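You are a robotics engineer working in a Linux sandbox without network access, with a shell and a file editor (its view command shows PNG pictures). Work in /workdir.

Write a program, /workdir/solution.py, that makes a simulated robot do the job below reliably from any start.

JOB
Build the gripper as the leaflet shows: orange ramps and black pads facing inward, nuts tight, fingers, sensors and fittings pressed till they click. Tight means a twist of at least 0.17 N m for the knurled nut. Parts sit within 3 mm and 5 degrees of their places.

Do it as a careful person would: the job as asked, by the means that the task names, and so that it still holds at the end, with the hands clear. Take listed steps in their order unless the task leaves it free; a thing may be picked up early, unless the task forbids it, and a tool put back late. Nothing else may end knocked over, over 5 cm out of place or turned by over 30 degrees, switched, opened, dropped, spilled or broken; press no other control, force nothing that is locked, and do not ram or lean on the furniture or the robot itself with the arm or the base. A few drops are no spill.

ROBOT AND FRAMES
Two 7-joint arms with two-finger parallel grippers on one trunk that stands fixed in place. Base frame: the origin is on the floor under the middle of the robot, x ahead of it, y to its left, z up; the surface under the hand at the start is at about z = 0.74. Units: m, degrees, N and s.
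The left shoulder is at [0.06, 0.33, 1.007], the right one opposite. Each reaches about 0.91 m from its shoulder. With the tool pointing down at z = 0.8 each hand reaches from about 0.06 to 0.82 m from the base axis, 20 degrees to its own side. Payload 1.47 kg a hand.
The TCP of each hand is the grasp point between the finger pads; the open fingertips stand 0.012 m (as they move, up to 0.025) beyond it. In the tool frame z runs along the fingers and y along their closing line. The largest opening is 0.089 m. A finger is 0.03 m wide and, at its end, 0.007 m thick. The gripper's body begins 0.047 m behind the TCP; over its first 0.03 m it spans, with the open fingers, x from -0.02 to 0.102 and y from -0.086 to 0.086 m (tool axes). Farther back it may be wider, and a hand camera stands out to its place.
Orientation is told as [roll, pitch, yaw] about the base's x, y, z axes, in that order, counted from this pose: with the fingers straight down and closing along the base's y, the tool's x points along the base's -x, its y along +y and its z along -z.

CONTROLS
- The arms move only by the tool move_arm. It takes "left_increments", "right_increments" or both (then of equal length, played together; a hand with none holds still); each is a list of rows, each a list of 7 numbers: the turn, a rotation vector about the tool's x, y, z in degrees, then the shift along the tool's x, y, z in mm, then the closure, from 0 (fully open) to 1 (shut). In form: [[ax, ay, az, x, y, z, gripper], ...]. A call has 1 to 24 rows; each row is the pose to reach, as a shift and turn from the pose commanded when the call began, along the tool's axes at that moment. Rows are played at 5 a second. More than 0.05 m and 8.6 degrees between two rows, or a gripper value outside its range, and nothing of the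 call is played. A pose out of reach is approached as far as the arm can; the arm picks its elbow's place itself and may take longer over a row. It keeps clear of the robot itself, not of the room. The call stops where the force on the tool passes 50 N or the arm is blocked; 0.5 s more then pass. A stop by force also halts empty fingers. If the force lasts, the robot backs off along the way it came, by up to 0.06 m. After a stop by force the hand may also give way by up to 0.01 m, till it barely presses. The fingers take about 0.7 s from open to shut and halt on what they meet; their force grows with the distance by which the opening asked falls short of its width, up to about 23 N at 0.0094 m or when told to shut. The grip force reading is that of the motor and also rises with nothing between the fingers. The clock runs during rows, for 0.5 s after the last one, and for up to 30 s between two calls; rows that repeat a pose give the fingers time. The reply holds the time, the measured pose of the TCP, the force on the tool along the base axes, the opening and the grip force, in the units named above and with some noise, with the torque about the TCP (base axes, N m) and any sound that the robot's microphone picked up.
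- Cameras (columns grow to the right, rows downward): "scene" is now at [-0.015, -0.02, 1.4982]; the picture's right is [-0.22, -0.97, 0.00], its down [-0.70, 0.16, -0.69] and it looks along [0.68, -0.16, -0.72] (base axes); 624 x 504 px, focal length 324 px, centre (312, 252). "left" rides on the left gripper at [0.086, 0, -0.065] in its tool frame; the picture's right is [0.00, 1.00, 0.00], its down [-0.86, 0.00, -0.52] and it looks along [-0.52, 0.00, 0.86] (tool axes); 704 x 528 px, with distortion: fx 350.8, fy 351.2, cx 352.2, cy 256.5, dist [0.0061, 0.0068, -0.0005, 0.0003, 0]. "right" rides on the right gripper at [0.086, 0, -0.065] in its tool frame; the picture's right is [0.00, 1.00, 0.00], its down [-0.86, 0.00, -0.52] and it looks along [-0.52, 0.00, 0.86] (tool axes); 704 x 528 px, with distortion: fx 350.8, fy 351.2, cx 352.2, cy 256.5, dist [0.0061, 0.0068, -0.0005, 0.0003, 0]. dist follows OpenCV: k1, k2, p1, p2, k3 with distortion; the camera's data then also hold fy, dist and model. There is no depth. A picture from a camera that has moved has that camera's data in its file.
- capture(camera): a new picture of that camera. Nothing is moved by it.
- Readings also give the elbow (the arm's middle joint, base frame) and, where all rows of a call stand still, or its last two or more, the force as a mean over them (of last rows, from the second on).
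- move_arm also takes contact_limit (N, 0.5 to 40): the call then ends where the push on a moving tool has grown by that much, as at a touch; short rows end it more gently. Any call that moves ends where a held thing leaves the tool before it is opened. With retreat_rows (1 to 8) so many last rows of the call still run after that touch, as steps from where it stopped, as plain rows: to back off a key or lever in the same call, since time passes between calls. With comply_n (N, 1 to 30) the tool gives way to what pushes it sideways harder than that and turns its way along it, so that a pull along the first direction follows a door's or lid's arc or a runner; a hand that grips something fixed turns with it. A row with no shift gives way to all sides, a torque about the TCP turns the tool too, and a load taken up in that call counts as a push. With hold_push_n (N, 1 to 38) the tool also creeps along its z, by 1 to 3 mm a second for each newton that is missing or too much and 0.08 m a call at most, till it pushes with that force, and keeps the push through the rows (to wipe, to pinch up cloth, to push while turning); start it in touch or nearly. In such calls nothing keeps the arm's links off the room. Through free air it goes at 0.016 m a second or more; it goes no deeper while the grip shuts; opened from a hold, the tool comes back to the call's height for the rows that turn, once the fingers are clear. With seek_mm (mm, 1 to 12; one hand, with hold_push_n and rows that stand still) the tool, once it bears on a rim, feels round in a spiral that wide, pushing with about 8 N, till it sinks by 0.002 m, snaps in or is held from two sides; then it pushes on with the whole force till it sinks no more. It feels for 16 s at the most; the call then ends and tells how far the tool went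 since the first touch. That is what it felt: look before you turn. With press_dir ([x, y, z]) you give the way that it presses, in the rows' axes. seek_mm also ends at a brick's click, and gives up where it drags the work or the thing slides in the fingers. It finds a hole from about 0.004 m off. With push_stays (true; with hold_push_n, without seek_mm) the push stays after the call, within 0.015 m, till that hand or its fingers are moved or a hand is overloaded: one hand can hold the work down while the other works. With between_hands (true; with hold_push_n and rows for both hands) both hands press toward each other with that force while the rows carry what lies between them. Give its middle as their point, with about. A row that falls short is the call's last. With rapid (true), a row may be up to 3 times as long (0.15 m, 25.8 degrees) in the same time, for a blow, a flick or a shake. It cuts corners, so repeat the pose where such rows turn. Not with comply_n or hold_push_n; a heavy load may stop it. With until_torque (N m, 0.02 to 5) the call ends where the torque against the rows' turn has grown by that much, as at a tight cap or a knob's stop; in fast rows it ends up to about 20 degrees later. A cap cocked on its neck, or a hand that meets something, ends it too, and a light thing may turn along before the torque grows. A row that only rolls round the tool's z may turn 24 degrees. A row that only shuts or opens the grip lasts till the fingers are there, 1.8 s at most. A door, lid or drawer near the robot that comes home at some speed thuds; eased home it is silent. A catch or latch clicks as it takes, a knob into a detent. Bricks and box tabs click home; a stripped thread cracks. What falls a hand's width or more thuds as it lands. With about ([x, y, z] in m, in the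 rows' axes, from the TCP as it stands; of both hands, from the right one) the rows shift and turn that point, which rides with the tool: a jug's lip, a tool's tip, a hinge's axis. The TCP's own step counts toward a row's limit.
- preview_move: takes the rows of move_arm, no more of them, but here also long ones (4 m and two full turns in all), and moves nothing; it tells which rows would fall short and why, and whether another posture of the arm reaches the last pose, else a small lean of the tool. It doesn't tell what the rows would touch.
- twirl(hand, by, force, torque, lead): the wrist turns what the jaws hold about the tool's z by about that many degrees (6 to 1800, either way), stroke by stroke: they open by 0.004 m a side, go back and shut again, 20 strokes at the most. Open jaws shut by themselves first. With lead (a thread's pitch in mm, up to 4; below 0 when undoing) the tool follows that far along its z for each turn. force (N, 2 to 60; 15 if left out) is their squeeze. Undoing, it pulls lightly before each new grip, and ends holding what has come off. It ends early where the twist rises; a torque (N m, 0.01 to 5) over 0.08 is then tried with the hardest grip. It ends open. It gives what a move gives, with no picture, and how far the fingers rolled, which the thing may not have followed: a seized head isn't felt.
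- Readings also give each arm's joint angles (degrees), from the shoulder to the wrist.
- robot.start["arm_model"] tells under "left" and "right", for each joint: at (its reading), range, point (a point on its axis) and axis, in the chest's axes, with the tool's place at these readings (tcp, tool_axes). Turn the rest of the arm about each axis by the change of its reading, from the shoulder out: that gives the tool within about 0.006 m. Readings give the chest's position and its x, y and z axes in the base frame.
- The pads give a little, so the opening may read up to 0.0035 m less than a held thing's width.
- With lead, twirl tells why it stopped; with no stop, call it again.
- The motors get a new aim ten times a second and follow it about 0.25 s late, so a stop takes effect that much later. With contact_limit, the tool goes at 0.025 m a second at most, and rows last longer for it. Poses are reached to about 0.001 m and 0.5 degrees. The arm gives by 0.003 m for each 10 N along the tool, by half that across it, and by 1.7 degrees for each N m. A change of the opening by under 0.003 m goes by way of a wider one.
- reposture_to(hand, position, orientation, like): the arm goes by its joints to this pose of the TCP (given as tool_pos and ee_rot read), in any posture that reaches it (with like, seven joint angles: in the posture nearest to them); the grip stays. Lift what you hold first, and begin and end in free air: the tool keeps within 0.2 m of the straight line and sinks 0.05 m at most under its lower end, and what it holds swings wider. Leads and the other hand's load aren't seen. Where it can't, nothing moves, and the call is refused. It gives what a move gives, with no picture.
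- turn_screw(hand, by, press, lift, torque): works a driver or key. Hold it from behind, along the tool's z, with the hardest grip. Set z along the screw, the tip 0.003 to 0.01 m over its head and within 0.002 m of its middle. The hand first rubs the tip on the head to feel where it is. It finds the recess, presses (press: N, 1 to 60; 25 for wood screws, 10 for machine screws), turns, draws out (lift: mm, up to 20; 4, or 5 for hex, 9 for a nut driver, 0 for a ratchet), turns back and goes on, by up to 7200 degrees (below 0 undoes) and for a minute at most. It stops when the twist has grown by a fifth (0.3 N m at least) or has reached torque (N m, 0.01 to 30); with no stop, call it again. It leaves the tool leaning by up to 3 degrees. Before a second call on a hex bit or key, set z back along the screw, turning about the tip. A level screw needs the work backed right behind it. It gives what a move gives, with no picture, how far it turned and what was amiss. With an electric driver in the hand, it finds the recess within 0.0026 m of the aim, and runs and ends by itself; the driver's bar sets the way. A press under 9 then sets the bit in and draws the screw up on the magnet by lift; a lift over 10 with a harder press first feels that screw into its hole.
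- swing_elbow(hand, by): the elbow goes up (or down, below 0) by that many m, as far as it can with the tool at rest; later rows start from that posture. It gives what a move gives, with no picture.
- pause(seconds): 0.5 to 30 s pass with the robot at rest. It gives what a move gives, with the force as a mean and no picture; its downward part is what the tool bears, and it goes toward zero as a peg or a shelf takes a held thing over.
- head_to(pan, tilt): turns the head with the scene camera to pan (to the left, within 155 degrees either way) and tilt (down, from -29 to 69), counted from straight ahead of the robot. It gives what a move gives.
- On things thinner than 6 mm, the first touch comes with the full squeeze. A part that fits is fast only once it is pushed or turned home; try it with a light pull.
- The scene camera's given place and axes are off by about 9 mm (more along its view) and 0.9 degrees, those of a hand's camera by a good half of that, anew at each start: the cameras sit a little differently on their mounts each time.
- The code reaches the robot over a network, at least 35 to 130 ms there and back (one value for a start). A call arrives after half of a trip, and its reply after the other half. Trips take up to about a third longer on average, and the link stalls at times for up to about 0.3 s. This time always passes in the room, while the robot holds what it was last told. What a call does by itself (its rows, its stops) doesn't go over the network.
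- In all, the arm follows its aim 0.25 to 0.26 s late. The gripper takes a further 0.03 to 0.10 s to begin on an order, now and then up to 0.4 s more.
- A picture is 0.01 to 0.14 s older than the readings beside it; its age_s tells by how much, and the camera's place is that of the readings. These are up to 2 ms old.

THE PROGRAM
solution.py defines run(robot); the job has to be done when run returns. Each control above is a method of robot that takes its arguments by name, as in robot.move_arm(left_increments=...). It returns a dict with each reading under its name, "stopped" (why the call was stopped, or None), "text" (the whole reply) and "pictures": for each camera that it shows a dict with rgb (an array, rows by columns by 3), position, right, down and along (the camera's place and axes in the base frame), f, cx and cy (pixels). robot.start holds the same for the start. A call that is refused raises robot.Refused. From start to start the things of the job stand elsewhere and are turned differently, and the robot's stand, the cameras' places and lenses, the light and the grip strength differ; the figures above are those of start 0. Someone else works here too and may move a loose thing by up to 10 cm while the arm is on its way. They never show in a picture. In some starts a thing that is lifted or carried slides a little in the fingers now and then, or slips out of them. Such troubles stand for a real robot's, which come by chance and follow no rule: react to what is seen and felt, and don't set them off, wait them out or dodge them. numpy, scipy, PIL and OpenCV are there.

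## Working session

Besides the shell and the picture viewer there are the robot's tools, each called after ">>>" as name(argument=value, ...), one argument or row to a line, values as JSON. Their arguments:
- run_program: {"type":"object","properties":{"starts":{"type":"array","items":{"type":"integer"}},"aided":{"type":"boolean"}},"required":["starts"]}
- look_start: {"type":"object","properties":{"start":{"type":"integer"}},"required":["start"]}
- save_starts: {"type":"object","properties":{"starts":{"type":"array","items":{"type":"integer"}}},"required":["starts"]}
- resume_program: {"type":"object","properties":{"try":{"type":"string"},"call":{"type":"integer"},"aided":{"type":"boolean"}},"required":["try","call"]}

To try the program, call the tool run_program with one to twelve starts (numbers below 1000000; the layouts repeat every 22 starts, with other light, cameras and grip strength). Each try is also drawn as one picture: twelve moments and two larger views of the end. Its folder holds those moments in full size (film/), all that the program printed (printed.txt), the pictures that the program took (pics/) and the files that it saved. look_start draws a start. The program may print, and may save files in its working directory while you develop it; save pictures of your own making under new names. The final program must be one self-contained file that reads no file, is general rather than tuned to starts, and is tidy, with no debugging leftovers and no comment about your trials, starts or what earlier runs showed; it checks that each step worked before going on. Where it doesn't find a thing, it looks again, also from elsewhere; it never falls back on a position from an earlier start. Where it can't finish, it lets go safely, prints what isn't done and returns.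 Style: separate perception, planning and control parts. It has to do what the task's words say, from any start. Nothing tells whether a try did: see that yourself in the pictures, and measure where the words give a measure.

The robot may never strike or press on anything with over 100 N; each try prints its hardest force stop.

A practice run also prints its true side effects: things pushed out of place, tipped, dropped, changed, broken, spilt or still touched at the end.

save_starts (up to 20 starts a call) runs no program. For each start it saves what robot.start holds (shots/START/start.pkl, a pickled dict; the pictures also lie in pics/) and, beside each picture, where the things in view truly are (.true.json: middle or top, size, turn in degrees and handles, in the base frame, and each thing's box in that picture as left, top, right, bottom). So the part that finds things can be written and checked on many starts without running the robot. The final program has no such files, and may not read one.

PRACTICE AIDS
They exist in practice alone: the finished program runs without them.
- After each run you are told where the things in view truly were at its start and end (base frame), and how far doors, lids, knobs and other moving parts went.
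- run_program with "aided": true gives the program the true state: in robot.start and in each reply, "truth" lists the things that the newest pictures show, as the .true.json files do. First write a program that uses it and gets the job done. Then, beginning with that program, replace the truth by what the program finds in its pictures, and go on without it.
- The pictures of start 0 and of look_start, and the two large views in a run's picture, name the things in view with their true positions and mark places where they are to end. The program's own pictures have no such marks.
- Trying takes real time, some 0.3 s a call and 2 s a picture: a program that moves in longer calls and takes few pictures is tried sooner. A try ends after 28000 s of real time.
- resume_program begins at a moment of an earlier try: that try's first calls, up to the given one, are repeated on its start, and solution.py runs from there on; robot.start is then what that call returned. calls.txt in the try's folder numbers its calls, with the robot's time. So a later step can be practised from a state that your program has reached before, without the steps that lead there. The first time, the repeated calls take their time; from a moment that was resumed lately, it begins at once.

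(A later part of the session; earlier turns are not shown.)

```bash
cd /workdir && ps aux | grep -v grep | grep python; cat src/d_vision.py src/e_body.py
```

```text
# ======================================================================================================================
# Perception: pictures and edge fitting
# ======================================================================================================================


@dataclass(eq=False)
class Mount:
    """Where a hand camera sits, in the tool's frame, and how it sees the table's colour."""
    seat: np.ndarray
    table_tint: np.ndarray = None
    table_brightness: float = 0.0


def stated_pose(picture):
    axes = Rotation.from_matrix(np.array([picture[key] for key in ("right", "down", "along")]).T).as_matrix()
    return frame(1000 * np.asarray(picture["position"]), axes)


class View:
    """A hand camera's picture, with the pose and the opening of that hand."""

    def __init__(self, picture, mount, tool, opening):
        self.rgb, self.mount, self.tool = picture["rgb"], mount, tool
        self.hand = hand_shape(round(opening))
        self.focal = np.array([picture["f"], picture.get("fy", picture["f"])])
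        self.centre = np.array([picture["cx"], picture["cy"]])
        self.distortion = np.asarray(picture.get("dist", np.zeros(5)), float)
        self.size = np.array(self.rgb.shape[1::-1])
        self.tones = cv2.GaussianBlur(self.rgb.astype(np.float32), (0, 0), 0.7)
        self.open_sight = np.ones(self.rgb.shape[:2], np.uint8)
        for solid in self.hand.solids[:6]:
            self.paint(self.open_sight, solid.points, inverse(mount.seat), 0)
        self.open_sight = cv2.erode(self.open_sight, np.ones((5, 5), np.uint8)) > 0

    @property
    def pose(self):
        return self.tool @ self.mount.seat

    @property
    def eye(self):
        return self.pose[:3, 3]

    def paint(self, canvas, points, relative, value, corner=(0, 0)):
        """Fills the silhouette of a solid's points; `relative` is its pose in the camera's axes."""
        pixels = (self.pixels(carry(relative, points)) - corner) * 16
        cv2.fillConvexPoly(canvas, cv2.convexHull(pixels.round().astype(np.int32)), value, cv2.LINE_8, 4)

    def shows(self, pixels, border=3):
        """Which pixels lie in the picture and aren't covered by the hand's own fingers."""
        columns, rows = pixels[..., 0], pixels[..., 1]
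        inside = (columns > border) & (rows > border) & (columns < self.size[0] - 1 - border) & (rows < self.size[1] - 1 - border)
        return inside & sample(self.open_sight, pixels)

    def sees(self, points):
        local = carry(inverse(self.pose), points)
        return (local[:, 2] > 20) & self.shows(self.pixels(local))

    def pixels(self, points):
        """Projects points that are given in the camera's axes."""
        x, y = (np.clip(points[:, i] / np.maximum(points[:, 2], 1.0), -3, 3) for i in (0, 1))
        k1, k2, p1, p2, k3 = self.distortion
        r = np.minimum(x * x + y * y, 2.5)
        radial = 1 + r * (k1 + r * (k2 + r * k3))
        bent = np.c_[x * radial + 2 * p1 * x * y + p2 * (r + 2 * x * x), y * radial + 2 * p2 * x * y + p1 * (r + 2 * y * y)]
        return bent * self.focal + self.centre

    def project(self, points):
        return self.pixels(carry(inverse(self.pose), np.reshape(points, (-1, 3))))

    def rays(self, pixels):
        matrix = np.array([[self.focal[0], 0, self.centre[0]], [0, self.focal[1], self.centre[1]], [0, 0, 1]])
        flat = cv2.undistortPoints(np.asarray(pixels, float).reshape(-1, 1, 2), matrix, self.distortion).reshape(-1, 2)
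        return np.c_[flat, np.ones(len(flat))] @ self.pose[:3, :3].T

    def on_level(self, pixels, z):
        """The points at height z that these pixels show."""
        eye, rays = self.eye, self.rays(pixels)
        return eye + rays * ((z - eye[2]) / np.minimum(rays[:, 2], -0.05))[:, None]


def sample(image, pixels):
    """The image's values at the nearest pixels."""
    columns, rows = (np.clip(np.rint(pixels[..., i]).astype(int), 0, image.shape[1 - i] - 1) for i in (0, 1))
    return image[rows, columns]


@dataclass
class Outline:
    """The visible edge samples of a shape in one view."""
    points: np.ndarray
    pixels: np.ndarray
    normals: np.ndarray
    signs: np.ndarray


def outline(view, shape, relative, blockers=()):
    """`relative` is the shape's pose in the camera's axes; blockers are (shape, pose in the base frame)."""
    samples = shape.edges(inverse(relative)[:3, 3])
    local = carry(relative, samples[:, :3])
    pixels = view.pixels(local)
    tangents = view.pixels(carry(relative, samples[:, :3] + samples[:, 3:6])) - pixels
    keep = view.shows(pixels) & (local[:, 2] > 20)
    keep &= np.linalg.norm(tangents, axis=1) * local[:, 2] > 0.25 * view.focal[0]
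    for blocker, pose in blockers:
        into = inverse(pose) @ view.pose
        keep[keep] = ~blocker.hides(carry(into, local[keep]), into[:3, 3], -0.5)
    samples, pixels, normals = samples[keep], pixels[keep], unit(tangents[keep])[:, ::-1] * (1, -1)
    toward_bright = view.pixels(carry(relative, samples[:, :3] + samples[:, 6:])) - pixels
    return Outline(samples[:, :3], pixels, normals, np.sign((toward_bright * normals).sum(axis=1).round(4)))


def find_edges(view, line, reach):
    """For each sample, the offset along its normal of the likeliest edge within reach (px), and its strength."""
    if not len(line.pixels):
        return np.zeros(0), np.zeros(0)
    steps = np.arange(-np.ceil(reach) - 1.5, np.ceil(reach) + 1.6, 0.5)
    across = line.pixels[:, None] + steps[:, None] * line.normals[:, None]
    along = line.normals[:, None, ::-1] * (1, -1)
    profile = sum(cv2.remap(view.tones, (across + k * along).astype(np.float32), None, cv2.INTER_CUBIC,
                            borderMode=cv2.BORDER_REPLICATE) for k in (-1, 0, 1)) / 3
    slope = profile[:, 2:] - profile[:, :-2]
    grey = slope.mean(axis=2)
    power = np.sqrt(grey ** 2 + 4 * ((slope - grey[..., None]) ** 2).sum(axis=2))
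    power = np.where(line.signs[:, None] * grey < 0, 0, power)
    level = profile.mean(axis=(1, 2))[:, None] + 25
    before, here, after = power[:, :-2], power[:, 1:-1], power[:, 2:]
    offsets = steps[2:-2] + 0.25 * (after - before) / np.maximum(2 * here - before - after, 1e-3)
    strength = np.where((here >= before) & (here > after), here / level, 0)
    appeal = np.sqrt(strength) * np.exp(-0.5 * (np.clip(offsets, -50, 50) / reach) ** 2)
    rows, best = np.arange(len(here)), appeal.argmax(axis=1)
    strength = strength[rows, best]
    return np.where(strength > 0, offsets[rows, best], 0), strength


def trust(strength):
    return np.clip((strength - 0.015) / 0.06, 0, 1)


def fit_edges(shape, views, relative, spread, blockers=(), reaches=(4, 3, 2, 1.5, 1.2)):
    """Finds the parameters x for which the shape, at relative(x, view), lies on the pictures' edges.

    `spread` tells how far each parameter may be from zero. Returns x, its covariance and the share of the
    visible edges that was found.
    """
    spread = np.asarray(spread, float)
    x, support, normal = np.zeros(len(spread)), 0.0, np.diag(spread ** -2.0)
    for reach in reaches if views else ():
        slopes, misses, weights = [], [], []
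        for view in views:
            line = outline(view, shape, relative(x, view), blockers)
            offsets, strength = find_edges(view, line, reach)
            moved = [view.pixels(carry(relative(x + 0.01 * e, view), line.points)) - line.pixels for e in np.eye(len(x))]
            slopes.append(100 * (np.array(moved) * line.normals).sum(axis=2).T)
            misses.append(offsets)
            weights.append(trust(strength))
        slopes, misses, weights = np.vstack(slopes), np.concatenate(misses), np.concatenate(weights)
        if not len(misses):
            break
        step = np.zeros(len(x))
        for scale in reach * np.array([1.0, 0.6, 0.4, 0.3, 0.3]):
            robust = weights / (1 + ((misses - slopes @ step) / scale) ** 2) / 1.5
            normal = slopes.T @ (robust[:, None] * slopes) + np.diag(spread ** -2.0)
            step = np.linalg.solve(normal, slopes.T @ (robust * misses) - x / spread ** 2)
        x = x + step
        support = float(np.mean(weights * (np.abs(misses - slopes @ step) < 1.0)))
    return x, np.linalg.inv(normal), support


@functools.lru_cache(maxsize=8)
def edge_distances(view):
    """For each of eight bearings of an edge's normal, how far each pixel is from such an edge."""
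    slopes = [cv2.Sobel(np.log(view.tones + 25), cv2.CV_32F, *order) for order in ((1, 0), (0, 1))]
    edges = cv2.Canny(*((1000 * slope).astype(np.int16) for slope in slopes), 120, 240, L2gradient=True) > 0
    across, down = slopes
    normals = np.degrees(np.arctan2(2 * (across * down).sum(axis=2), (across ** 2 - down ** 2).sum(axis=2))) / 2
    return np.array([cv2.distanceTransform((~edges | (np.abs(wrapped(normals - angle, 180)) > 22)).astype(np.uint8), cv2.DIST_L2, 3)
                     for angle in np.arange(0, 180, 22.5)])


def edge_nearness(shape, pose, views, shifts, slack):
    """For each shift of the shape, the share of its edges that lie within about so many mm of like edges in the pictures."""
    middle, near = carry(pose, shape.middle), [np.zeros((len(shifts), 0))]
    for view in views:
        line, scale = outline(view, shape, inverse(view.pose) @ pose), np.linalg.norm(view.eye - middle) / view.focal[0]
        bearings = np.rint(np.degrees(np.arctan2(line.normals[:, 1], line.normals[:, 0])) / 22.5).astype(int) % 8
        pixels = np.clip(np.rint(line.pixels + (view.project(middle + shifts) - view.project(middle))[:, None]), 0, view.size - 1).astype(int)
        near.append(np.exp(-(edge_distances(view)[bearings, pixels[..., 1], pixels[..., 0]] * (scale / slack)) ** 2))
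    near = np.hstack(near)
    return near.sum(axis=1) / max(near.shape[1], 20)


def edge_support(shape, pose, views, blockers=()):
    """The share of the shape's visible edges that the pictures show at this pose."""
    found = [np.zeros(0)]
    for view in views:
        offsets, strength = find_edges(view, outline(view, shape, inverse(view.pose) @ pose, blockers), 1.5)
        found.append(trust(strength) * (np.abs(offsets) < 1.2))
    found = np.concatenate(found)
    return found.sum() / max(len(found), 20)


# ======================================================================================================================
# Perception: the body and the cameras
# ======================================================================================================================


def rim_template(yaw, cell):
    """The body from above: bright rims on black, without its mean."""
    fine, reach = 4, int(100 / cell)
    picture, area = (np.zeros((fine * (2 * reach + 1),) * 2, np.float32) for _ in range(2))

    def plan(points):
        return np.rint(fine * ((points @ turn(Z, yaw).T)[:, 1::-1] / cell + reach + 0.5) - 0.5).astype(np.int32)

    for solid in BODY.solids[2:4]:
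        cv2.fillConvexPoly(area, cv2.convexHull(plan(solid.points)), 1)
    for solid in BODY.solids[4:]:
        if solid.points[:, 2].max() < BAR_LEVEL:
            hull = cv2.convexHull(plan(solid.points))
            filled = cv2.fillConvexPoly(np.zeros_like(area), hull, 1)
            picture += filled * cv2.polylines(np.zeros_like(area), [hull], True, 1, int(5.5 * fine / cell))
    picture, area = (cv2.resize(image, None, fx=1 / fine, fy=1 / fine, interpolation=cv2.INTER_AREA) for image in (picture, area))
    return cv2.GaussianBlur(picture, (0, 0), 1.0), (area > 0.5).astype(np.float32)


def upright_step(step):
    """A step of x, y, z and yaw as one of all six."""
    return np.r_[step[:3], 0, 0, step[3]]


def find_body(view, table, near=None, cell=2.0):
    """Searches one picture for the rims of the body. Returns its pose and the share of the rims' edges found there."""
    if near is None:
        xs, ys, yaws = np.arange(250, 1000, cell), np.arange(-550, 550, cell), range(0, 360, 5)
    else:
        xs, ys, yaws = *(near[i, 3] + np.arange(-124, 124, cell) for i in (0, 1)), [bearing(near[:, 0])]
    grid = np.stack([*np.meshgrid(xs, ys, indexing="ij"), np.full((len(xs), len(ys)), table + 54)], axis=-1)
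    pixels = view.project(grid).reshape(len(xs), len(ys), 2)
    grey = np.log(cv2.remap(view.tones.mean(axis=2), pixels.astype(np.float32), None, cv2.INTER_LINEAR) + 12)
    ridges = np.where(view.shows(pixels), grey - cv2.GaussianBlur(grey, (0, 0), 3), 0).astype(np.float32)
    guesses = []
    for yaw in yaws:
        picture, area = rim_template(yaw, cell)
        kernel = (picture - cv2.GaussianBlur(picture, (0, 0), 3)) * area
        energy = cv2.filter2D(ridges ** 2, -1, area) + 0.01 * area.sum()
        match = cv2.filter2D(ridges, -1, kernel) / np.sqrt(energy * (kernel ** 2).sum())
        i, j = np.unravel_index(match.argmax(), match.shape)
        guesses.append((match[i, j], xs[i], ys[j], yaw))
    fits = []
    for (_, x, y, yaw), flip in itertools.product(sorted(guesses, reverse=True)[:3], (0, 180) if near is None else (0,)):
        guess = frame((x, y, table), turn(Z, yaw + flip))
        step, _, support = fit_edges(BODY, [view], lambda p, v: inverse(v.pose) @ nudged(guess, upright_step(p)),
                                     (5, 5, 8, 3), reaches=(5, 4, 3, 3, 2, 1.5, 1.2))
        pose = nudged(guess, upright_step(step))
        fits.append((support * len(outline(view, BODY, inverse(view.pose) @ pose).pixels) / len(BODY.samples), pose))
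    support, pose = max(fits, key=lambda fit: fit[0])
    return pose, support


def calibrate(views, body):
    """Finds the body's pose and the cameras' true seats together, from pictures of the body all round.

    Returns the body's pose, and for each mount how many of its pictures agree with the result.
    """
    mounts = list(dict.fromkeys(view.mount for view in views))
    spread = np.r_[20, 20, 10, 3, np.tile((4, 4, 8, 1, 1, 1), len(mounts))]
    sightings = [(view, *find_body(view, body[2, 3], near=body)) for view in views]
    sightings = [(view, inverse(view.pose) @ pose) for view, pose, support in sightings if support > 0.4]

    def seat(x, mount):
        at = 4 + 6 * mounts.index(mount)
        return mount.seat @ nudged(np.eye(4), x[at:at + 6])

    def relative(x, view):
        return inverse(view.tool @ seat(x, view.mount)) @ nudged(body, upright_step(x))

    def misses(x):
        points = BODY.samples[::12, :3]
        return np.concatenate([(view.pixels(carry(relative(x, view), points)) - view.pixels(carry(seen, points))).ravel()
                               for view, seen in sightings] + [x / spread])

    rough = least_squares(misses, np.zeros(len(spread)), loss="soft_l1").x
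    fine = rough + fit_edges(BODY, views, lambda x, view: relative(rough + x, view), spread, reaches=(3, 2, 1.5, 1.2, 1.2))[0]
    body = nudged(body, upright_step(fine))
    for mount in mounts:
        mount.seat = seat(fine, mount)
    agreeing = [view.mount for view in views if edge_support(BODY, body, [view]) > 0.5]
    return body, {mount: agreeing.count(mount) for mount in mounts}
```

```bash
cd /workdir && sed -n 1,290p src/f_parts.py
```

```text
# ======================================================================================================================
# Perception: the loose parts
# ======================================================================================================================

UNKNOWN, TABLE, GREY, DARK, RED, ORANGE, YELLOW, GREEN, BLUE = range(9)
HUES = {RED: (-18, 30), ORANGE: (-48, -18), YELLOW: (-105, -48), GREEN: (-180, -105), BLUE: (90, 165)}
REACH_PX = 48
NEUTRAL_TINT = np.array([0.13, 0.08])

# How well each pixel label speaks for a surface of a model. The flanks of steel mirror the table.
REWARDS = {colour: np.array([0] + [rewards.get(label, -0.8) for label in range(1, 9)], np.float32) for colour, rewards in {
    "steel": {GREY: 1, TABLE: 0, DARK: -0.3}, "white": {GREY: 1, DARK: -0.5}, "black": {DARK: 2, GREY: -0.2},
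    "red": {RED: 1, ORANGE: 0.5, DARK: 0}, "orange": {ORANGE: 3, RED: 2, YELLOW: 0.5, GREY: -0.2, TABLE: -0.5},
    "yellow": {YELLOW: 1, DARK: 0}, "brass": {YELLOW: 1, DARK: 0, GREY: 0}, "green": {GREEN: 1, YELLOW: 0, DARK: 0},
    "blue": {BLUE: 1, DARK: 0}}.items()}
MAIN_LABEL = {PISTON: YELLOW, BUSH: YELLOW, JAW: GREY, NUT: GREY, FINGER: GREY, BAR: BLUE, BLUE_FITTING: BLUE,
              RED_FITTING: RED, SENSOR: GREEN}


@dataclass(eq=False)
class Part:
    kind: Kind
    pose: np.ndarray

    @property
    def middle(self):
        return carry(self.pose, self.kind.shape.middle)

    @property
    def upright(self):
        return self.pose[2, 2] > 0.98

    @property
    def thing(self):
        return self.kind.shape, self.pose


CELL = 2.5


def table_grid(body, cell=CELL):
    """Points of the table top round the body, in rows of equal x."""
    xs, ys = body[0, 3] + np.arange(-330, 330, cell), body[1, 3] + np.arange(-460, 460, cell)
    return np.stack([*np.meshgrid(xs, ys, indexing="ij"), np.full((len(xs), len(ys)), body[2, 3])], axis=-1)


def log_colours(tones):
    """The tint (red and blue against green) and the brightness, both as logarithms."""
    logs = np.log(tones + 6)
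    return logs[..., [0, 2]] - logs[..., 1:2], logs.max(axis=-1)


def table_colour(views, body):
    """The commonest tint of the table round the body in one camera's pictures, and its brightness."""
    points = table_grid(body, 6.0).reshape(-1, 3)
    points = points[(np.abs(points - body[:3, 3]) < (190, 250, 1)).all(axis=1)]
    tints, brightness = log_colours(np.vstack([sample(view.tones, view.project(points[view.sees(points)])) for view in views]))
    tint = np.median(tints, axis=0)
    for width in (0.1, 0.05, 0.03):
        alike = np.linalg.norm(tints - tint, axis=1) < width
        tint = np.median(tints[alike], axis=0)
    return tint, np.median(brightness[alike])


def label_pixels(view):
    tint, brightness = log_colours(view.tones)
    tint, brightness = tint - view.mount.table_tint, brightness - view.mount.table_brightness
    strength, hue = np.linalg.norm(tint, axis=-1), np.degrees(np.arctan2(tint[..., 1], tint[..., 0]))
    labels = np.where(tint @ NEUTRAL_TINT > 0.4 * NEUTRAL_TINT @ NEUTRAL_TINT, GREY, TABLE).astype(np.uint8)
    labels[brightness < np.where(labels == GREY, -1.15, -1.3)] = DARK
    for label, (low, high) in HUES.items():
        labels[(hue >= low) & (hue < high) & (strength > (0.3 if label in (RED, ORANGE) else 0.22))] = label
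    labels[~view.open_sight] = UNKNOWN
    return labels


def nearest_views(views, point, count=7):
    return sorted((view for view in views if view.sees(point[None])[0]), key=lambda view: np.linalg.norm(view.eye - point))[:count]


class Evidence:
    """The labelled pixels of some pictures, less those that known things explain."""

    def __init__(self, views, known=()):
        self.labels, self.known = {view: label_pixels(view) for view in views}, []
        for thing in known:
            self.explain(*thing)

    def explain(self, shape, pose):
        self.known.append((shape, pose))
        for view, labels in self.labels.items():
            relative = inverse(view.pose) @ pose
            for colour in {solid.colour for solid in shape.solids}:
                area = np.zeros_like(labels)
                for solid in shape.solids:
                    if solid.colour == colour and carry(relative, solid.points)[:, 2].min() > 5:
                        view.paint(area, solid.points, relative, 1)
                expected = REWARDS[colour] > 0
                expected[[TABLE, GREY, DARK]] = True
                labels[(area > 0) & expected[labels]] = UNKNOWN
                expected[TABLE] = False
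                labels[(cv2.dilate(area, np.ones((5, 5), np.uint8)) > 0) & expected[labels]] = UNKNOWN

    def uncover(self):
        """Brings back what may lie on top of the known things: whatever differs from the uppermost surface at each pixel."""
        pieces = [(solid, pose) for shape, pose in self.known for solid in shape.solids + (SOCKET_FLOORS if shape is BODY else [])]
        pieces.sort(key=lambda piece: carry(piece[1], piece[0].points)[:, 2].max())
        colours = list(REWARDS)
        for view, labels in self.labels.items():
            seen, surfaces = label_pixels(view), np.zeros_like(labels)
            for solid, pose in pieces:
                if carry(inverse(view.pose) @ pose, solid.points)[:, 2].min() > 5:
                    view.paint(surfaces, solid.points, inverse(view.pose) @ pose, 1 + colours.index(solid.colour))
            black, brightness = (surfaces == 1 + colours.index("black")) & view.open_sight, log_colours(view.tones)[1]
            if black.any():
                labels[black & (seen <= DARK)] = np.where(brightness > np.median(brightness[black]) + 0.25, GREY, TABLE)[black & (seen <= DARK)]
            for number, colour in enumerate(colours, 1):
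                area = surfaces == number
                if colour in ("steel", "white"):
                    labels[(cv2.dilate(area.astype(np.uint8), np.ones((4, 4), np.uint8)) > 0) & (seen <= DARK)] = UNKNOWN
                elif colour != "black":
                    area = cv2.erode(area.astype(np.uint8), np.ones((4, 4), np.uint8)) > 0
                    labels[area] = np.where(REWARDS[colour][seen] > 0, TABLE * (colour != "blue"), seen)[area]

    def confine(self, ground):
        """Drops the grey of whatever lies beyond the table's free top: floor, leaflets, other furniture."""
        for view, labels in self.labels.items():
            pixels = np.mgrid[1.5:view.size[1]:4, 1.5:view.size[0]:4][::-1].reshape(2, -1).T
            beyond = ~ground.holds(view.on_level(pixels, ground.z), 2).reshape(-(-view.size[1] // 4), -1)
            beyond = cv2.resize(beyond.astype(np.uint8), tuple(view.size), interpolation=cv2.INTER_NEAREST) > 0
            labels[beyond & (labels <= DARK)] = UNKNOWN

    def in_sight(self, view, points):
        """Which points the picture shows past the body and the bar."""
        seen = view.sees(points)
        for shape, pose in self.known:
            if shape in (BODY, BAR.shape):
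                seen[seen] = ~shape.hides(carry(inverse(pose), points[seen]), carry(inverse(pose), view.eye), 1.0)
        return seen

    def votes(self, points, in_sight=View.sees):
        """For each point, how many pictures show each label there."""
        flat = points.reshape(-1, 3)
        counts = np.zeros((len(flat), 9), np.float32)
        for view, labels in self.labels.items():
            seen = np.flatnonzero(in_sight(view, flat))
            counts[seen, sample(labels, view.project(flat[seen]))] += 1
        return counts.reshape(*points.shape[:-1], 9)

    def best_views(self, point):
        """The nearest pictures in which nothing known hides this point."""
        return nearest_views([view for view, labels in self.labels.items() if sample(labels, view.project(point))[0] != UNKNOWN], point)

    @property
    def body(self):
        return dict(self.known)[BODY]

    def admits(self, kind, pose, slack=2.5):
        """Whether a part at this pose would keep out of the table and of the body's bulk."""
        points = carry(inverse(self.body) @ pose, kind.shape.wires)
        return bool(min([points[:, 2].min()] + [solid.distance(points).min() for solid in BODY.solids[:4]]) > -slack)

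    def match(self, kind, pose, views, shifts=np.zeros((1, 3))):
        """For each shift of the part: its silhouettes' reward in mm², and how well they fit (1 at best)."""
        reward, spill, area = np.zeros((3, len(shifts)))
        middle = carry(pose, kind.shape.middle)
        colours = sorted({solid.colour for solid in kind.shape.solids} | {"white"})
        rewards = np.concatenate([REWARDS[colour] for colour in colours])
        for view in views:
            relative = inverse(view.pose) @ pose
            local = carry(relative, kind.shape.points)
            if local[:, 2].min() < 20:
                continue
            pixels, scale = view.pixels(local), carry(relative, kind.shape.middle)[2] / view.focal[0]
            corner, rim = np.floor(pixels.min(axis=0)).astype(int) - 12, 2 * int(min(3 / scale, 8) + 1.5) + 1
            canvas = np.zeros(np.ceil(pixels.max(axis=0) - corner + 12).astype(int)[::-1], np.uint8)
            for solid in kind.shape.far_to_near(inverse(relative)[:3, 3]):
                view.paint(canvas, solid.points, relative, 2 + colours.index(solid.colour), corner)
                if solid.colour == "steel":
                    heights = solid.points @ pose[2, :3]
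                    view.paint(canvas, solid.points[heights > heights.max() - 1.9], relative, 2 + colours.index("white"), corner)
            inner, outer = (cv2.dilate(canvas, np.ones((size, size), np.uint8)) > 0 for size in (3, rim))
            canvas[outer & ~inner] = 1
            stride = 1 + int(np.sqrt(canvas.size / 2500))
            rows, columns = np.nonzero(canvas[::stride, ::stride])
            left, top = corner - REACH_PX
            patch = cv2.warpAffine(self.labels[view], np.array([[1.0, 0, -left], [0, 1, -top]]),
                                   tuple(np.array(canvas.shape[::-1]) + 2 * REACH_PX), flags=cv2.INTER_NEAREST)
            moves = np.clip(np.rint(view.project(middle + shifts) - view.project(middle)).astype(int) + REACH_PX, 0, 2 * REACH_PX)
            labels = patch.ravel()[(moves @ (1, patch.shape[1]))[:, None] + stride * (rows * patch.shape[1] + columns)]
            cases = labels + 9 * canvas[rows * stride, columns * stride] + 64 * np.arange(len(shifts))[:, None]
            areas = np.bincount(cases.ravel(), minlength=64 * len(shifts)).reshape(-1, 64) * (scale * stride) ** 2
            inside = areas[:, 18:18 + len(rewards)]
            reward += inside @ rewards
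            area += inside @ ((rewards != 0) + 0.25 * (rewards == 0) * (np.arange(len(rewards)) % 9 != UNKNOWN))
            spill += areas[:, 9 + MAIN_LABEL[kind]]
        return reward - 0.5 * spill, (reward - 1.5 * spill) / np.maximum(area, 100)

    def shows_ramp(self, pose, views):
        """Whether the orange ramp is seen where a jaw at this pose has it; None if that place is out of sight."""
        *others, ramp = JAW.shape.solids
        points = (ramp.points + ramp.points.mean(axis=0)) / 2
        labels = [np.zeros(0, int)]
        for view in views:
            eye = carry(inverse(pose), view.eye)
            shown = carry(pose, points[np.all([np.isinf(solid.entry(points, eye - points, -0.3)) for solid in others], axis=0)])
            labels.append(sample(self.labels[view], view.project(shown[view.sees(shown)])))
        labels = np.concatenate(labels)
        labels = labels[labels != UNKNOWN]
        return np.isin(labels, (ORANGE, RED)).mean() > 0.35 if len(labels) >= 4 else None


class Ground:
    """A map of the table round the body: where its top is, and the leaflets that lean at the back."""

    def __init__(self, evidence, body):
        self.grid, self.z = table_grid(body), body[2, 3]
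        votes = evidence.votes(self.grid)
        green = (votes[..., TABLE] > 0.3 * votes[..., 1:].sum(axis=-1)).astype(np.uint8)
        green = cv2.morphologyEx(green, cv2.MORPH_OPEN, np.ones((3, 3), np.uint8))
        _, regions, stats, _ = cv2.connectedComponentsWithStats(green, connectivity=4)
        green = (regions == 1 + stats[1:, cv2.CC_STAT_AREA].argmax()).astype(np.uint8)
        top = cv2.fillConvexPoly(np.zeros_like(green), cv2.convexHull(cv2.findNonZero(green)), 1)
        self.bare, columns = green > 0, top.mean(axis=0) > 0.3
        behind = (self.grid[..., 0] > body[0, 3] + 100) & columns & (green == 0)
        behind = cv2.morphologyEx(behind.astype(np.uint8), cv2.MORPH_OPEN, np.ones((21, 21), np.uint8))
        count, regions, stats, _ = cv2.connectedComponentsWithStats(behind, connectivity=4)
        self.leaflets = []
        for number in range(1, count):
            region = regions == number
            front = int(np.percentile(region.argmax(axis=0)[region.any(axis=0)], 30))
            foot = self.grid[min(front + 6, len(top) - 1), region[min(front + 6, len(top) - 1)]]
            if len(foot) and stats[number, cv2.CC_STAT_TOP] + stats[number, cv2.CC_STAT_HEIGHT] == len(top):
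                self.leaflets.append(leaflet_shape(self.grid[front, 0, 0] - CELL, foot[:, 1].min(), foot[:, 1].max(), self.z))
                top[front:] &= ~region[front:]
        self.inset = cv2.distanceTransform(np.pad(top, 1), cv2.DIST_L2, 3)[1:-1, 1:-1] * CELL

    def cells(self, points):
        """The column and row of the map at each point."""
        return (points - self.grid[0, 0])[..., 1::-1] / CELL

    def holds(self, points, margin=0.0):
        """Which points lie over the table's top, at least so far from its edge."""
        return sample(self.inset, self.cells(points)) > max(margin, CELL)

    def clutter(self, evidence, things):
        """Points of whatever else stands on the table: places through which no picture shows its top."""
        points, found = self.grid[self.holds(self.grid, 14)], [np.zeros((0, 3))]
        for height in (4, 9, 14, 20, 28, 36, 44, 52, 60):
            votes = evidence.votes(points + height * Z)
            solid = votes[:, TABLE + 1:].sum(axis=1)
            points = points[(solid >= 2) & (votes[:, TABLE] < 0.15 * solid)]
            found.append(points + height * Z)
        found = np.vstack(found)
        return found[np.min([shape.distance(carry(inverse(pose), found)) for shape, pose in things], axis=0) > 3]


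def refined(kind, pose, views, blockers=(), loose=False):
    """The pose fitted to the pictures' edges: along the table, or, if loose, in all six ways."""
    middle = carry(pose, kind.shape.middle)
    about, rest = frame(middle), frame(-middle) @ pose
    spread = (4, 4, 4, 8, 8, 8) if loose else (3, 3, 0.01, 0.01, 0.01, 10)
    step = fit_edges(kind.shape, views, lambda x, view: inverse(view.pose) @ nudged(about, x) @ rest, spread, blockers)[0]
    return nudged(about, step) @ rest


SURE, LIKELY, CLOSE_UP = 0.7, 0.6, 0.6


def likeness(evidence, kind, pose, views):
    """How well the pictures show this part, by colours and edges; about 1 at best."""
    if not evidence.admits(kind, pose):
        return 0.0
    score = (min(evidence.match(kind, pose, views)[1][0], 1.0) + edge_support(kind.shape, pose, views, evidence.known)) / 2
    return score + ({True: 0.05, None: -0.05, False: -0.2}[evidence.shows_ramp(pose, views)] if kind is JAW else 0)


def guesses(kind, spot, upright):
    """Rough poses of a part whose middle is over a spot of the table."""
    if kind is BAR:
        rests = [frame(lift * Z, turn(Y, tilt)) @ kind.rests[0] for lift, tilt in ((0, 0), (14, 0), (9, 30), (9, -30))]
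        return [frame(spot, turn(Z, yaw)) @ rest for rest in rests for yaw in range(0, 180, 5)] if upright else []
    rests = kind.rests[:1] if upright else kind.rests[1:]
    return [frame(spot, turn(Z, yaw)) @ rest for rest in rests
            for yaw in (range(0, 360, 15) if abs(rest[2, 2]) < 0.9 else range(0, 360 // kind.symmetry, 15) if kind.symmetry else (0,))]


def identify(evidence, spot, kinds, upright, leeway=8.0):
```

```bash
cd /workdir && sed -n 290,540p src/f_parts.py; cat src/g_space.py
```

```text
def identify(evidence, spot, kinds, upright, leeway=8.0):
    """The part that best explains the pictures near a spot of the table, with how well it does."""
    views = evidence.best_views(spot + 8 * Z)
    steps = np.linspace(-leeway, leeway, 9)
    shifts = np.array([(x, y, 0) for x in steps for y in steps])
    found = []
    for kind in kinds if views else ():
        ranked = []
        for pose in guesses(kind, spot, upright):
            rewards = evidence.match(kind, pose, views[:4], shifts)[0]
            ranked.append((rewards.max(), shifted(pose, shifts[rewards.argmax()])))
        for reward, pose in sorted(ranked, key=lambda entry: -entry[0])[:3]:
            if reward > 0:
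                for _ in range(3 if kind is BAR else 1):
                    pose = refined(kind, pose, views, evidence.known, loose=kind is BAR)
                if kind is BAR and carry(pose, kind.shape.points)[:, 2].max() < spot[2] + 8.5:
                    pose = settled(kind, pose, spot[2])
                found.append((likeness(evidence, kind, pose, views) - (0 if upright else 0.05), Part(kind, pose)))
    return max(found, key=lambda entry: entry[0], default=(0.0, None))


def colour_spots(evidence, points):
    """Places in a piece of the table's grid where the pictures agree on a part's colour, with the kinds that may be there."""
    spots = []
    for height in (4, 9, 15):
        votes = evidence.votes(points + height * Z)
        seen = votes[..., 1:].sum(axis=-1)
        for label, share in [(label, 0.75) for label in set(MAIN_LABEL.values())] + [(GREY, 0.5)]:
            agreed = (votes[..., label] >= 2) & (votes[..., label] > share * seen)
            _, _, stats, centres = cv2.connectedComponentsWithStats(agreed.astype(np.uint8))
            for area, (column, row) in zip(stats[1:, cv2.CC_STAT_AREA] * CELL ** 2, centres[1:]):
                kinds = [kind for kind in KINDS if MAIN_LABEL[kind] == label and
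                         (2500 < area < 9000 if kind is BAR else 50 < area < 2500)]
                if kinds:
                    spots.append((kinds != [BAR], -share, -area, points[0, 0] + CELL * np.array([row, column, 0]), kinds))
    distinct = []
    for *_, spot, kinds in sorted(spots, key=lambda entry: entry[:3]):
        if not any(np.linalg.norm(spot - other) < 7 and kinds == same for other, same in distinct):
            distinct.append((spot, kinds))
    return distinct


def colour_clumps(evidence, ground, kind):
    """Places in the room over the table on whose colour the pictures agree as they would on such a part; the plainest first."""
    points = ground.grid[::2, ::2, None] + np.arange(5, 130, 2 * CELL)[:, None] * Z
    votes = evidence.votes(points, evidence.in_sight)
    agreement = np.maximum(votes[..., MAIN_LABEL[kind]] - 0.55 * votes[..., 1:].sum(axis=-1) - 1, 0) * ground.holds(points, 15)
    density = ndimage.gaussian_filter(agreement, 1.2)
    for _ in range(12):
        peak = points[np.unravel_index(density.argmax(), density.shape)]
        distances = np.linalg.norm(points - peak, axis=-1)
        if density.max() < 0.05:
            return
        yield points[(distances < (180 if kind is BAR else 12)) & (density > 0.3 * density.max())]
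        density[distances < 0.7 * kind.shape.radius + 5] = 0


def attitudes(kind, clump, chance):
    """Rotations to try for a part: the bar's along its clump, any other part's all round."""
    if kind is not BAR:
        return Rotation.random(1200 // kind.symmetry if kind.symmetry else 150, chance).as_matrix()
    along = np.linalg.svd(clump - clump.mean(axis=0), full_matrices=False)[2][0]
    return [turn(chance.normal(0, 2, 3)) @ righted(along).T @ turn(X, 90) @ turn(Y, roll) for roll in np.arange(0, 180, 0.5)]


def tumbled(evidence, kind, clump):
    """The part, however it may lean, that best explains the pictures round a clump, with how well it does."""
    middle, chance, centred = clump.mean(axis=0), np.random.default_rng(0), frame(-kind.shape.middle)
    views = nearest_views([view for view in evidence.labels if evidence.in_sight(view, clump).mean() > 0.6], middle)
    places = [frame(middle, rotation) for rotation in attitudes(kind, clump, chance)]
    landmarks = carry(centred, kind.shape.points) * (1 if kind.symmetry else Z)
    for leeway, count, slack, kept in ((10, 6, 2.5, 28), (3, 3, 1.6, 16), (1.5, 3, 1.1, 10), (0.8, 3, 0.8, 5)):
        shifts, ranked, best = np.array(list(itertools.product(np.linspace(-leeway, leeway, count), repeat=3))), [], []
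        for place in places:
            scores = edge_nearness(kind.shape, place @ centred, views[:6], shifts, slack)
            scores += 0.3 * np.minimum(evidence.match(kind, place @ centred, views[:4], shifts)[1], 1)
            ranked.append((scores.max(), shifted(place, shifts[scores.argmax()])))
        for _, place in sorted(ranked, key=lambda entry: -entry[0]):
            if len(best) < kept and all(np.abs(carry(place - other, landmarks)).max() > 1.5 * slack for other in best):
                best += [place] * evidence.admits(kind, place @ centred, 2 + slack)
        places = best + [nudged(place, np.r_[0, 0, 0, chance.normal(0, 60 * slack / kind.shape.radius, 3)]) for place in best * 10]
    found = []
    for place in best:
        pose = flipped(kind, place @ centred) if kind.reversible and place[2, 2] < 0 else place @ centred
        for _ in range(2):
            pose = refined(kind, pose, views, evidence.known, loose=True)
        resting = settled(kind, pose, evidence.body[2, 3])
        if np.abs(carry(pose - resting, kind.shape.points)).max() < 2:
            pose = resting
        found.append((likeness(evidence, kind, pose, views), Part(kind, pose)))
    return max(found, key=lambda entry: entry[0], default=(0.0, None))


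class Search:
    """Looks for loose parts in the pictures; `wanted` lists a kind for each part that is sought."""

    def __init__(self, evidence, ground, wanted):
        self.evidence, self.ground, self.wanted = evidence, ground, list(wanted)
        self.found, self.doubtful = [], []

    def taken(self, point):
        return any(part.kind.shape.distance(carry(inverse(part.pose), point)) < 3 for part in self.found)

    def offer(self, score, part, enough=SURE):
        if score > LIKELY and part.kind in self.wanted and not self.taken(part.middle):
            if score > enough:
                self.found.append(part)
                self.wanted.remove(part.kind)
                self.evidence.explain(*part.thing)
            elif np.linalg.norm(part.middle - self.evidence.body[:3, 3]) < 130:
                self.doubtful.append((score, part))

    def on_table(self):
        for upright in (True, True, False):  # a part that hid another is out of the way the second time
            for spot, kinds in colour_spots(self.evidence, self.ground.grid) if self.wanted else ():
                if set(kinds) & set(self.wanted) and self.ground.holds(spot) and not self.taken(spot + 9 * Z):
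                    self.offer(*identify(self.evidence, spot, [kind for kind in kinds if kind in self.wanted], upright))

    def anywhere(self):
        """Finds parts that lie on top of something or lean against it, and then takes doubtful ones that the body may partly hide."""
        self.evidence.uncover()
        self.evidence.confine(self.ground)
        for kind in dict.fromkeys(self.wanted):
            for clump in colour_clumps(self.evidence, self.ground, kind):
                self.offer(*tumbled(self.evidence, kind, clump))
                if kind not in self.wanted:
                    break
        for score, part in sorted(self.doubtful, key=lambda entry: -entry[0]):
            self.offer(score, part, LIKELY)


@dataclass(eq=False)
class Bench:
    """What is known of the workplace. `filled` counts the seats that have their part."""
    body: np.ndarray
    ground: Ground = None
    clutter: np.ndarray = field(default_factory=lambda: np.zeros((0, 3)))
    loose: list = field(default_factory=list)
    filled: int = 0

    @property
    def assembly(self):
        return [(BODY, self.body)] + [(seat.kind.shape, self.body @ seat.pose) for seat in SEATS[:self.filled]]

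    def things(self, without=None):
        return self.assembly + [part.thing for part in self.loose if part is not without]

    def fill(self):
        """Counts the next seat as filled if a part is known to sit in its place. Returns whether one is."""
        seat = SEATS[self.filled]
        for part in self.loose:
            distance, angle = gap_between(part.pose, self.body @ seat.pose)
            if part.kind is seat.kind and distance < 1.9 and angle < 4.5:
                self.loose.remove(part)
                self.filled += 1
                return True
        return False

    @property
    def missing(self):
        """A kind for each part that is still needed and whose place isn't known."""
        kinds = [seat.kind for seat in SEATS[self.filled:]]
        for part in self.loose:
            kinds.remove(part.kind)
        return kinds

    def map(self, views, thorough=False):
        """Finds the table, the loose parts and the clutter anew. A part may already stand in the next seat."""
        for mount in {view.mount for view in views}:
            mount.table_tint, mount.table_brightness = table_colour([view for view in views if view.mount is mount], self.body)
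        seat, evidence = SEATS[self.filled], Evidence(views, self.assembly)
        pose = pose_in_seat(nearest_views(views, carry(self.body @ seat.pose, seat.kind.shape.middle)), seat, self)
        self.loose = [] if pose is None else [Part(seat.kind, pose)]
        for part in self.loose:
            evidence.explain(*part.thing)
        self.ground = Ground(evidence, self.body)
        evidence.confine(self.ground)
        search = Search(evidence, self.ground, self.missing)
        search.on_table()
        if thorough and search.wanted:
            search.anywhere()
        self.loose += search.found
        self.clutter = self.ground.clutter(evidence, evidence.known)


def locate(view, part, bench):
    """The pose at which a close view shows a loose part, near where it was last; None if it isn't there."""
    evidence, kind = Evidence([view], bench.things(without=part)), part.kind
    relative = inverse(view.pose) @ part.pose
    if len(outline(view, kind.shape, relative, evidence.known).pixels) < 0.4 * len(kind.shape.edges(inverse(relative)[:3, 3])):
        return part.pose

    def rated(guess):
        pose = refined(kind, guess, [view], evidence.known)
        return max(likeness(evidence, kind, pose, [view]), edge_support(kind.shape, pose, [view], evidence.known) - 0.05), pose

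    score, pose = rated(part.pose)
    if score <= CLOSE_UP:
        steps = np.linspace(-12, 12, 13)
        shifts = np.array([(x, y, 0) for x in steps for y in steps])
        turned = [frame(part.middle, turn(Z, yaw)) @ frame(-part.middle) @ part.pose for yaw in (0, -4, 4, -10, 10)]
        score, pose = max((rated(shifted(guess, shifts[evidence.match(kind, guess, [view], shifts)[0].argmax()])) for guess in turned),
                          key=lambda entry: entry[0])
    return pose if score > CLOSE_UP else None


def pose_in_seat(views, seat, bench):
    """The pose of a part that stands in this seat or on its rim; None if the pictures show none. Height takes two pictures."""
    place, known, stereo = bench.body @ seat.pose, bench.assembly, len(views) > 1
    poses = [refined(seat.kind, shifted(place, height * Z), views, known, loose=stereo)
             for height in (np.arange(0, min(seat.depth, 21) + 1, 2.5) if stereo else (0,))] if views else []
    support, pose = max(((edge_support(seat.kind.shape, pose, views, known), pose) for pose in poses),
                        key=lambda entry: entry[0], default=(0.0, None))
    return pose if support > 0.55 and np.linalg.norm(pose[:2, 3] - place[:2, 3]) < 4 else None


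class Imprint:
    """How a part lay in the fingers when they had just closed, and the edges it showed then. They tell later if it has slid."""
    SLIDES = np.arange(-7, 10.1, 0.25)

    def __init__(self, view, kind, expected, blockers):
        camera, aside = inverse(view.mount.seat), unit(np.cross(view.tool[:3, 1], Z)) @ view.tool[:3, :3]
        step, _, support = fit_edges(kind.shape, [view], lambda x, _: camera @ shifted(expected, x[0] * aside), (1.5,), blockers)
        self.held = shifted(expected, step[0] * aside) if support > 0.5 else expected
        line = outline(view, kind.shape, camera @ self.held, blockers)
        offsets, strength = find_edges(view, line, 1.5)
        self.points, self.normals, self.offsets = carry(camera @ self.held, line.points), line.normals, offsets
        self.along = camera[:3, 2]
        motion = unit(view.pixels(self.points + self.along) - line.pixels)
        self.weights = trust(strength) * (motion * line.normals).sum(axis=1) ** 2

    def agreement(self, view, slide):
        pixels = view.pixels(self.points + slide * self.along) + self.offsets[:, None] * self.normals
        offsets, strength = find_edges(view, Outline(self.points, pixels, self.normals, np.zeros(len(pixels))), 1.5)
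        return self.weights @ (trust(strength) * np.exp(-(offsets / 1.2) ** 2)) / max(self.weights.sum(), 3)

    def slide(self, view):
        """How far the part has plainly slid out along the fingers; None if the picture leaves that open."""
        scores = np.array([self.agreement(view, slide) for slide in self.SLIDES])
        unmoved = scores[np.abs(self.SLIDES) < 0.6].max()
        if scores.max() > max(0.55, unmoved + 0.25):
            return float(self.SLIDES[scores.argmax()])
        return 0.0 if unmoved > 0.4 else None


# ======================================================================================================================
# Planning: reach, free space and routes
# ======================================================================================================================

ARM_LENGTH, WRIST_BACK, WRIST_ASIDE = 638.0, 247.0, 76.0
ROLL_MIDDLE, ROLL_RANGE = 157.0, 142.0
WRIST = Shape([box(both(50), both(50), both(50))], outlined=[])


class Reach:
    """Which tool poses one arm can take, and which way round its wrist gets from one to the next."""

    def __init__(self, side, shoulder):
        self.side, self.sign, self.shoulder = side, (1 if side == "right" else -1), np.asarray(shoulder, float)

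    def wrist(self, pose):
        """Where the wrist's bending joint is: behind the hand, and off its axis toward the shoulder."""
        behind, axis = pose[:3, 3] - WRIST_BACK * pose[:3, 2], pose[:3, 2]
        return behind + WRIST_ASIDE * unit(np.cross(axis, np.cross(self.shoulder - behind, axis)))

    def stretch(self, pose):
        return np.linalg.norm(self.wrist(pose) - self.shoulder)

    def middle_yaw(self, pose):
        return bearing(pose[:3, 3] - WRIST_BACK * pose[:3, 2] - self.shoulder) - self.sign * ROLL_MIDDLE

    def roll(self, pose):
        """How far the last joint is from the middle of its range."""
        return self.sign * wrapped(self.middle_yaw(pose) - yaw_and_lean(pose[:3, :3])[0])

    def allows(self, pose):
        return 260 < self.stretch(pose) < ARM_LENGTH and abs(self.roll(pose)) < ROLL_RANGE

    def strain(self, pose):
        """A cost that grows toward the ends of the arm's range."""
        return (self.roll(pose) / 90) ** 2 + max(0.0, self.stretch(pose) - 590, (400 - self.stretch(pose)) / 2) / 25

    def between(self, a, b, step=40.0, roll=None, twist=8.0):
        """Poses from a (left out) to b in even steps. `roll` is the last joint's reading at a, where known."""
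        (yaw_a, lean_a), (yaw_b, lean_b) = yaw_and_lean(a[:3, :3]), yaw_and_lean(b[:3, :3])
        near_a = self.middle_yaw(a) - self.sign * (self.roll(a) if roll is None else roll)
        near_b = self.middle_yaw(b) - self.sign * self.roll(b)
        yaw_a, yaw_b = near_a + wrapped(yaw_a - near_a), near_b + wrapped(yaw_b - near_b)
        swing = abs(yaw_b - yaw_a) + np.linalg.norm(lean_b - lean_a)
        count = max(1, int(np.ceil(max(np.linalg.norm(b[:3, 3] - a[:3, 3]) / step, swing / twist))))
        return [frame(a[:3, 3] + s * (b[:3, 3] - a[:3, 3]), attitude(yaw_a + s * (yaw_b - yaw_a), lean_a + s * (lean_b - lean_a)))
                for s in np.arange(1, count + 1) / count]


class Space:
    """What a hand and its load must keep clear of: the table, known things and other clutter."""

    def __init__(self, floor, things=(), clutter=np.zeros((0, 3))):
        self.floor, self.things = floor, [(shape, inverse(pose), carry(pose, shape.middle)) for shape, pose in things]
        self.points = np.vstack([clutter] + [carry(pose, shape.wires) for shape, pose in things])

    @classmethod
    def on(cls, bench, without=None):
        return cls(bench.ground.z, bench.things(without) + [(leaflet, np.eye(4)) for leaflet in bench.ground.leaflets], bench.clutter)

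    def headroom(self, shape, pose):
        return carry(pose, shape.points)[:, 2].min() - self.floor

    def gap(self, shape, pose, enough=15.0):
        """The shape's distance from everything but the table, up to `enough`."""
        corners, gap = carry(pose, shape.points), enough
        bounds = corners.min(axis=0) - enough, corners.max(axis=0) + enough
        near = carry(inverse(pose), self.points[((self.points > bounds[0]) & (self.points < bounds[1])).all(axis=1)])
        for solid in shape.solids if len(near) else ():
            gap = solid.distance(near[((near > solid.bounds[0] - gap) & (near < solid.bounds[1] + gap)).all(axis=1)]).min(initial=gap)
            if gap < 0:
                return gap
        for other, into, middle in self.things:
            close = corners[np.linalg.norm(corners - middle, axis=1) < other.radius + gap]
            if len(close):
                gap = min(gap, other.distance(carry(into, close)).min())
        return gap

    def clear(self, shapes, pose, margin):
        """`shapes` are (shape, its pose in the tool's frame)."""
        return all(self.headroom(shape, pose @ held) >= margin and self.gap(shape, pose @ held, margin + 1) >= margin
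                   for shape, held in shapes)

    def admits(self, reach, pose):
        """Whether the arm can take this pose with its wrist free."""
        return reach.allows(pose) and self.clear([(WRIST, np.eye(4))], frame(reach.wrist(pose)), 10)


def route(reach, space, shapes, start, goal, roll=None, margin=14.0):
    """Waypoints from start to goal: straight if that is free, else over the lowest free level. None if there is none."""
    def free(waypoints):
        poses = reach.between(start, waypoints[0], 12, roll)
        for a, b in zip(waypoints, waypoints[1:]):
            poses += reach.between(a, b, 12)
        ends = [min(np.linalg.norm(pose[:2, 3] - end[:2, 3]) + gap_between(pose, end)[1] for end in (start, goal)) for pose in poses]
        return all(reach.stretch(pose) < ARM_LENGTH + 8 and space.clear(shapes, pose, min(margin, 2 + end / 2))
                   for pose, end in zip(poses, ends))

    if free([goal]):
        return [goal]
    for rise in (0, 25, 50, 80, 120):
        level = max(start[2, 3], goal[2, 3]) + rise
        for inward in (0, 40):
            above = [shifted(end, (level - end[2, 3]) * Z - inward * unit((end[:3, 3] - reach.shoulder) * (1, 1, 0)))
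                     for end in (start, goal)]
            if free(above + [goal]):
                return above + [goal]
    return None


SIGHT = unit((-0.42, 0, 0.91))  # a line of sight, in the tool's frame, that passes well clear of the fingers
CAMERA = np.array([86.0, 0.0, -65.0])


def viewpoints(reach, space, target, heading, slant, distance, opening=FULL_OPENING):
    """Tool poses that look at a point, the best first: along a bearing, slanting from the vertical by about so much."""
    options = itertools.product(range(-90, 91, 15), range(-5, 50, 5), (0, 25, 50, 90))
    for aside, tried, back in sorted(options, key=lambda o: abs(o[0]) / 2 + abs(o[1] - slant) + o[2] / 3):
        across = turn(Z, heading + aside) @ Y
        rotation = attitude(heading + aside, across * (angle_between(SIGHT, Z) - tried))
        pose = frame(target - rotation @ ((distance + back) * SIGHT + CAMERA), rotation)
        if reach.allows(pose) and space.clear([(hand_shape(round(opening)), np.eye(4))], pose, 15):
            yield pose
```

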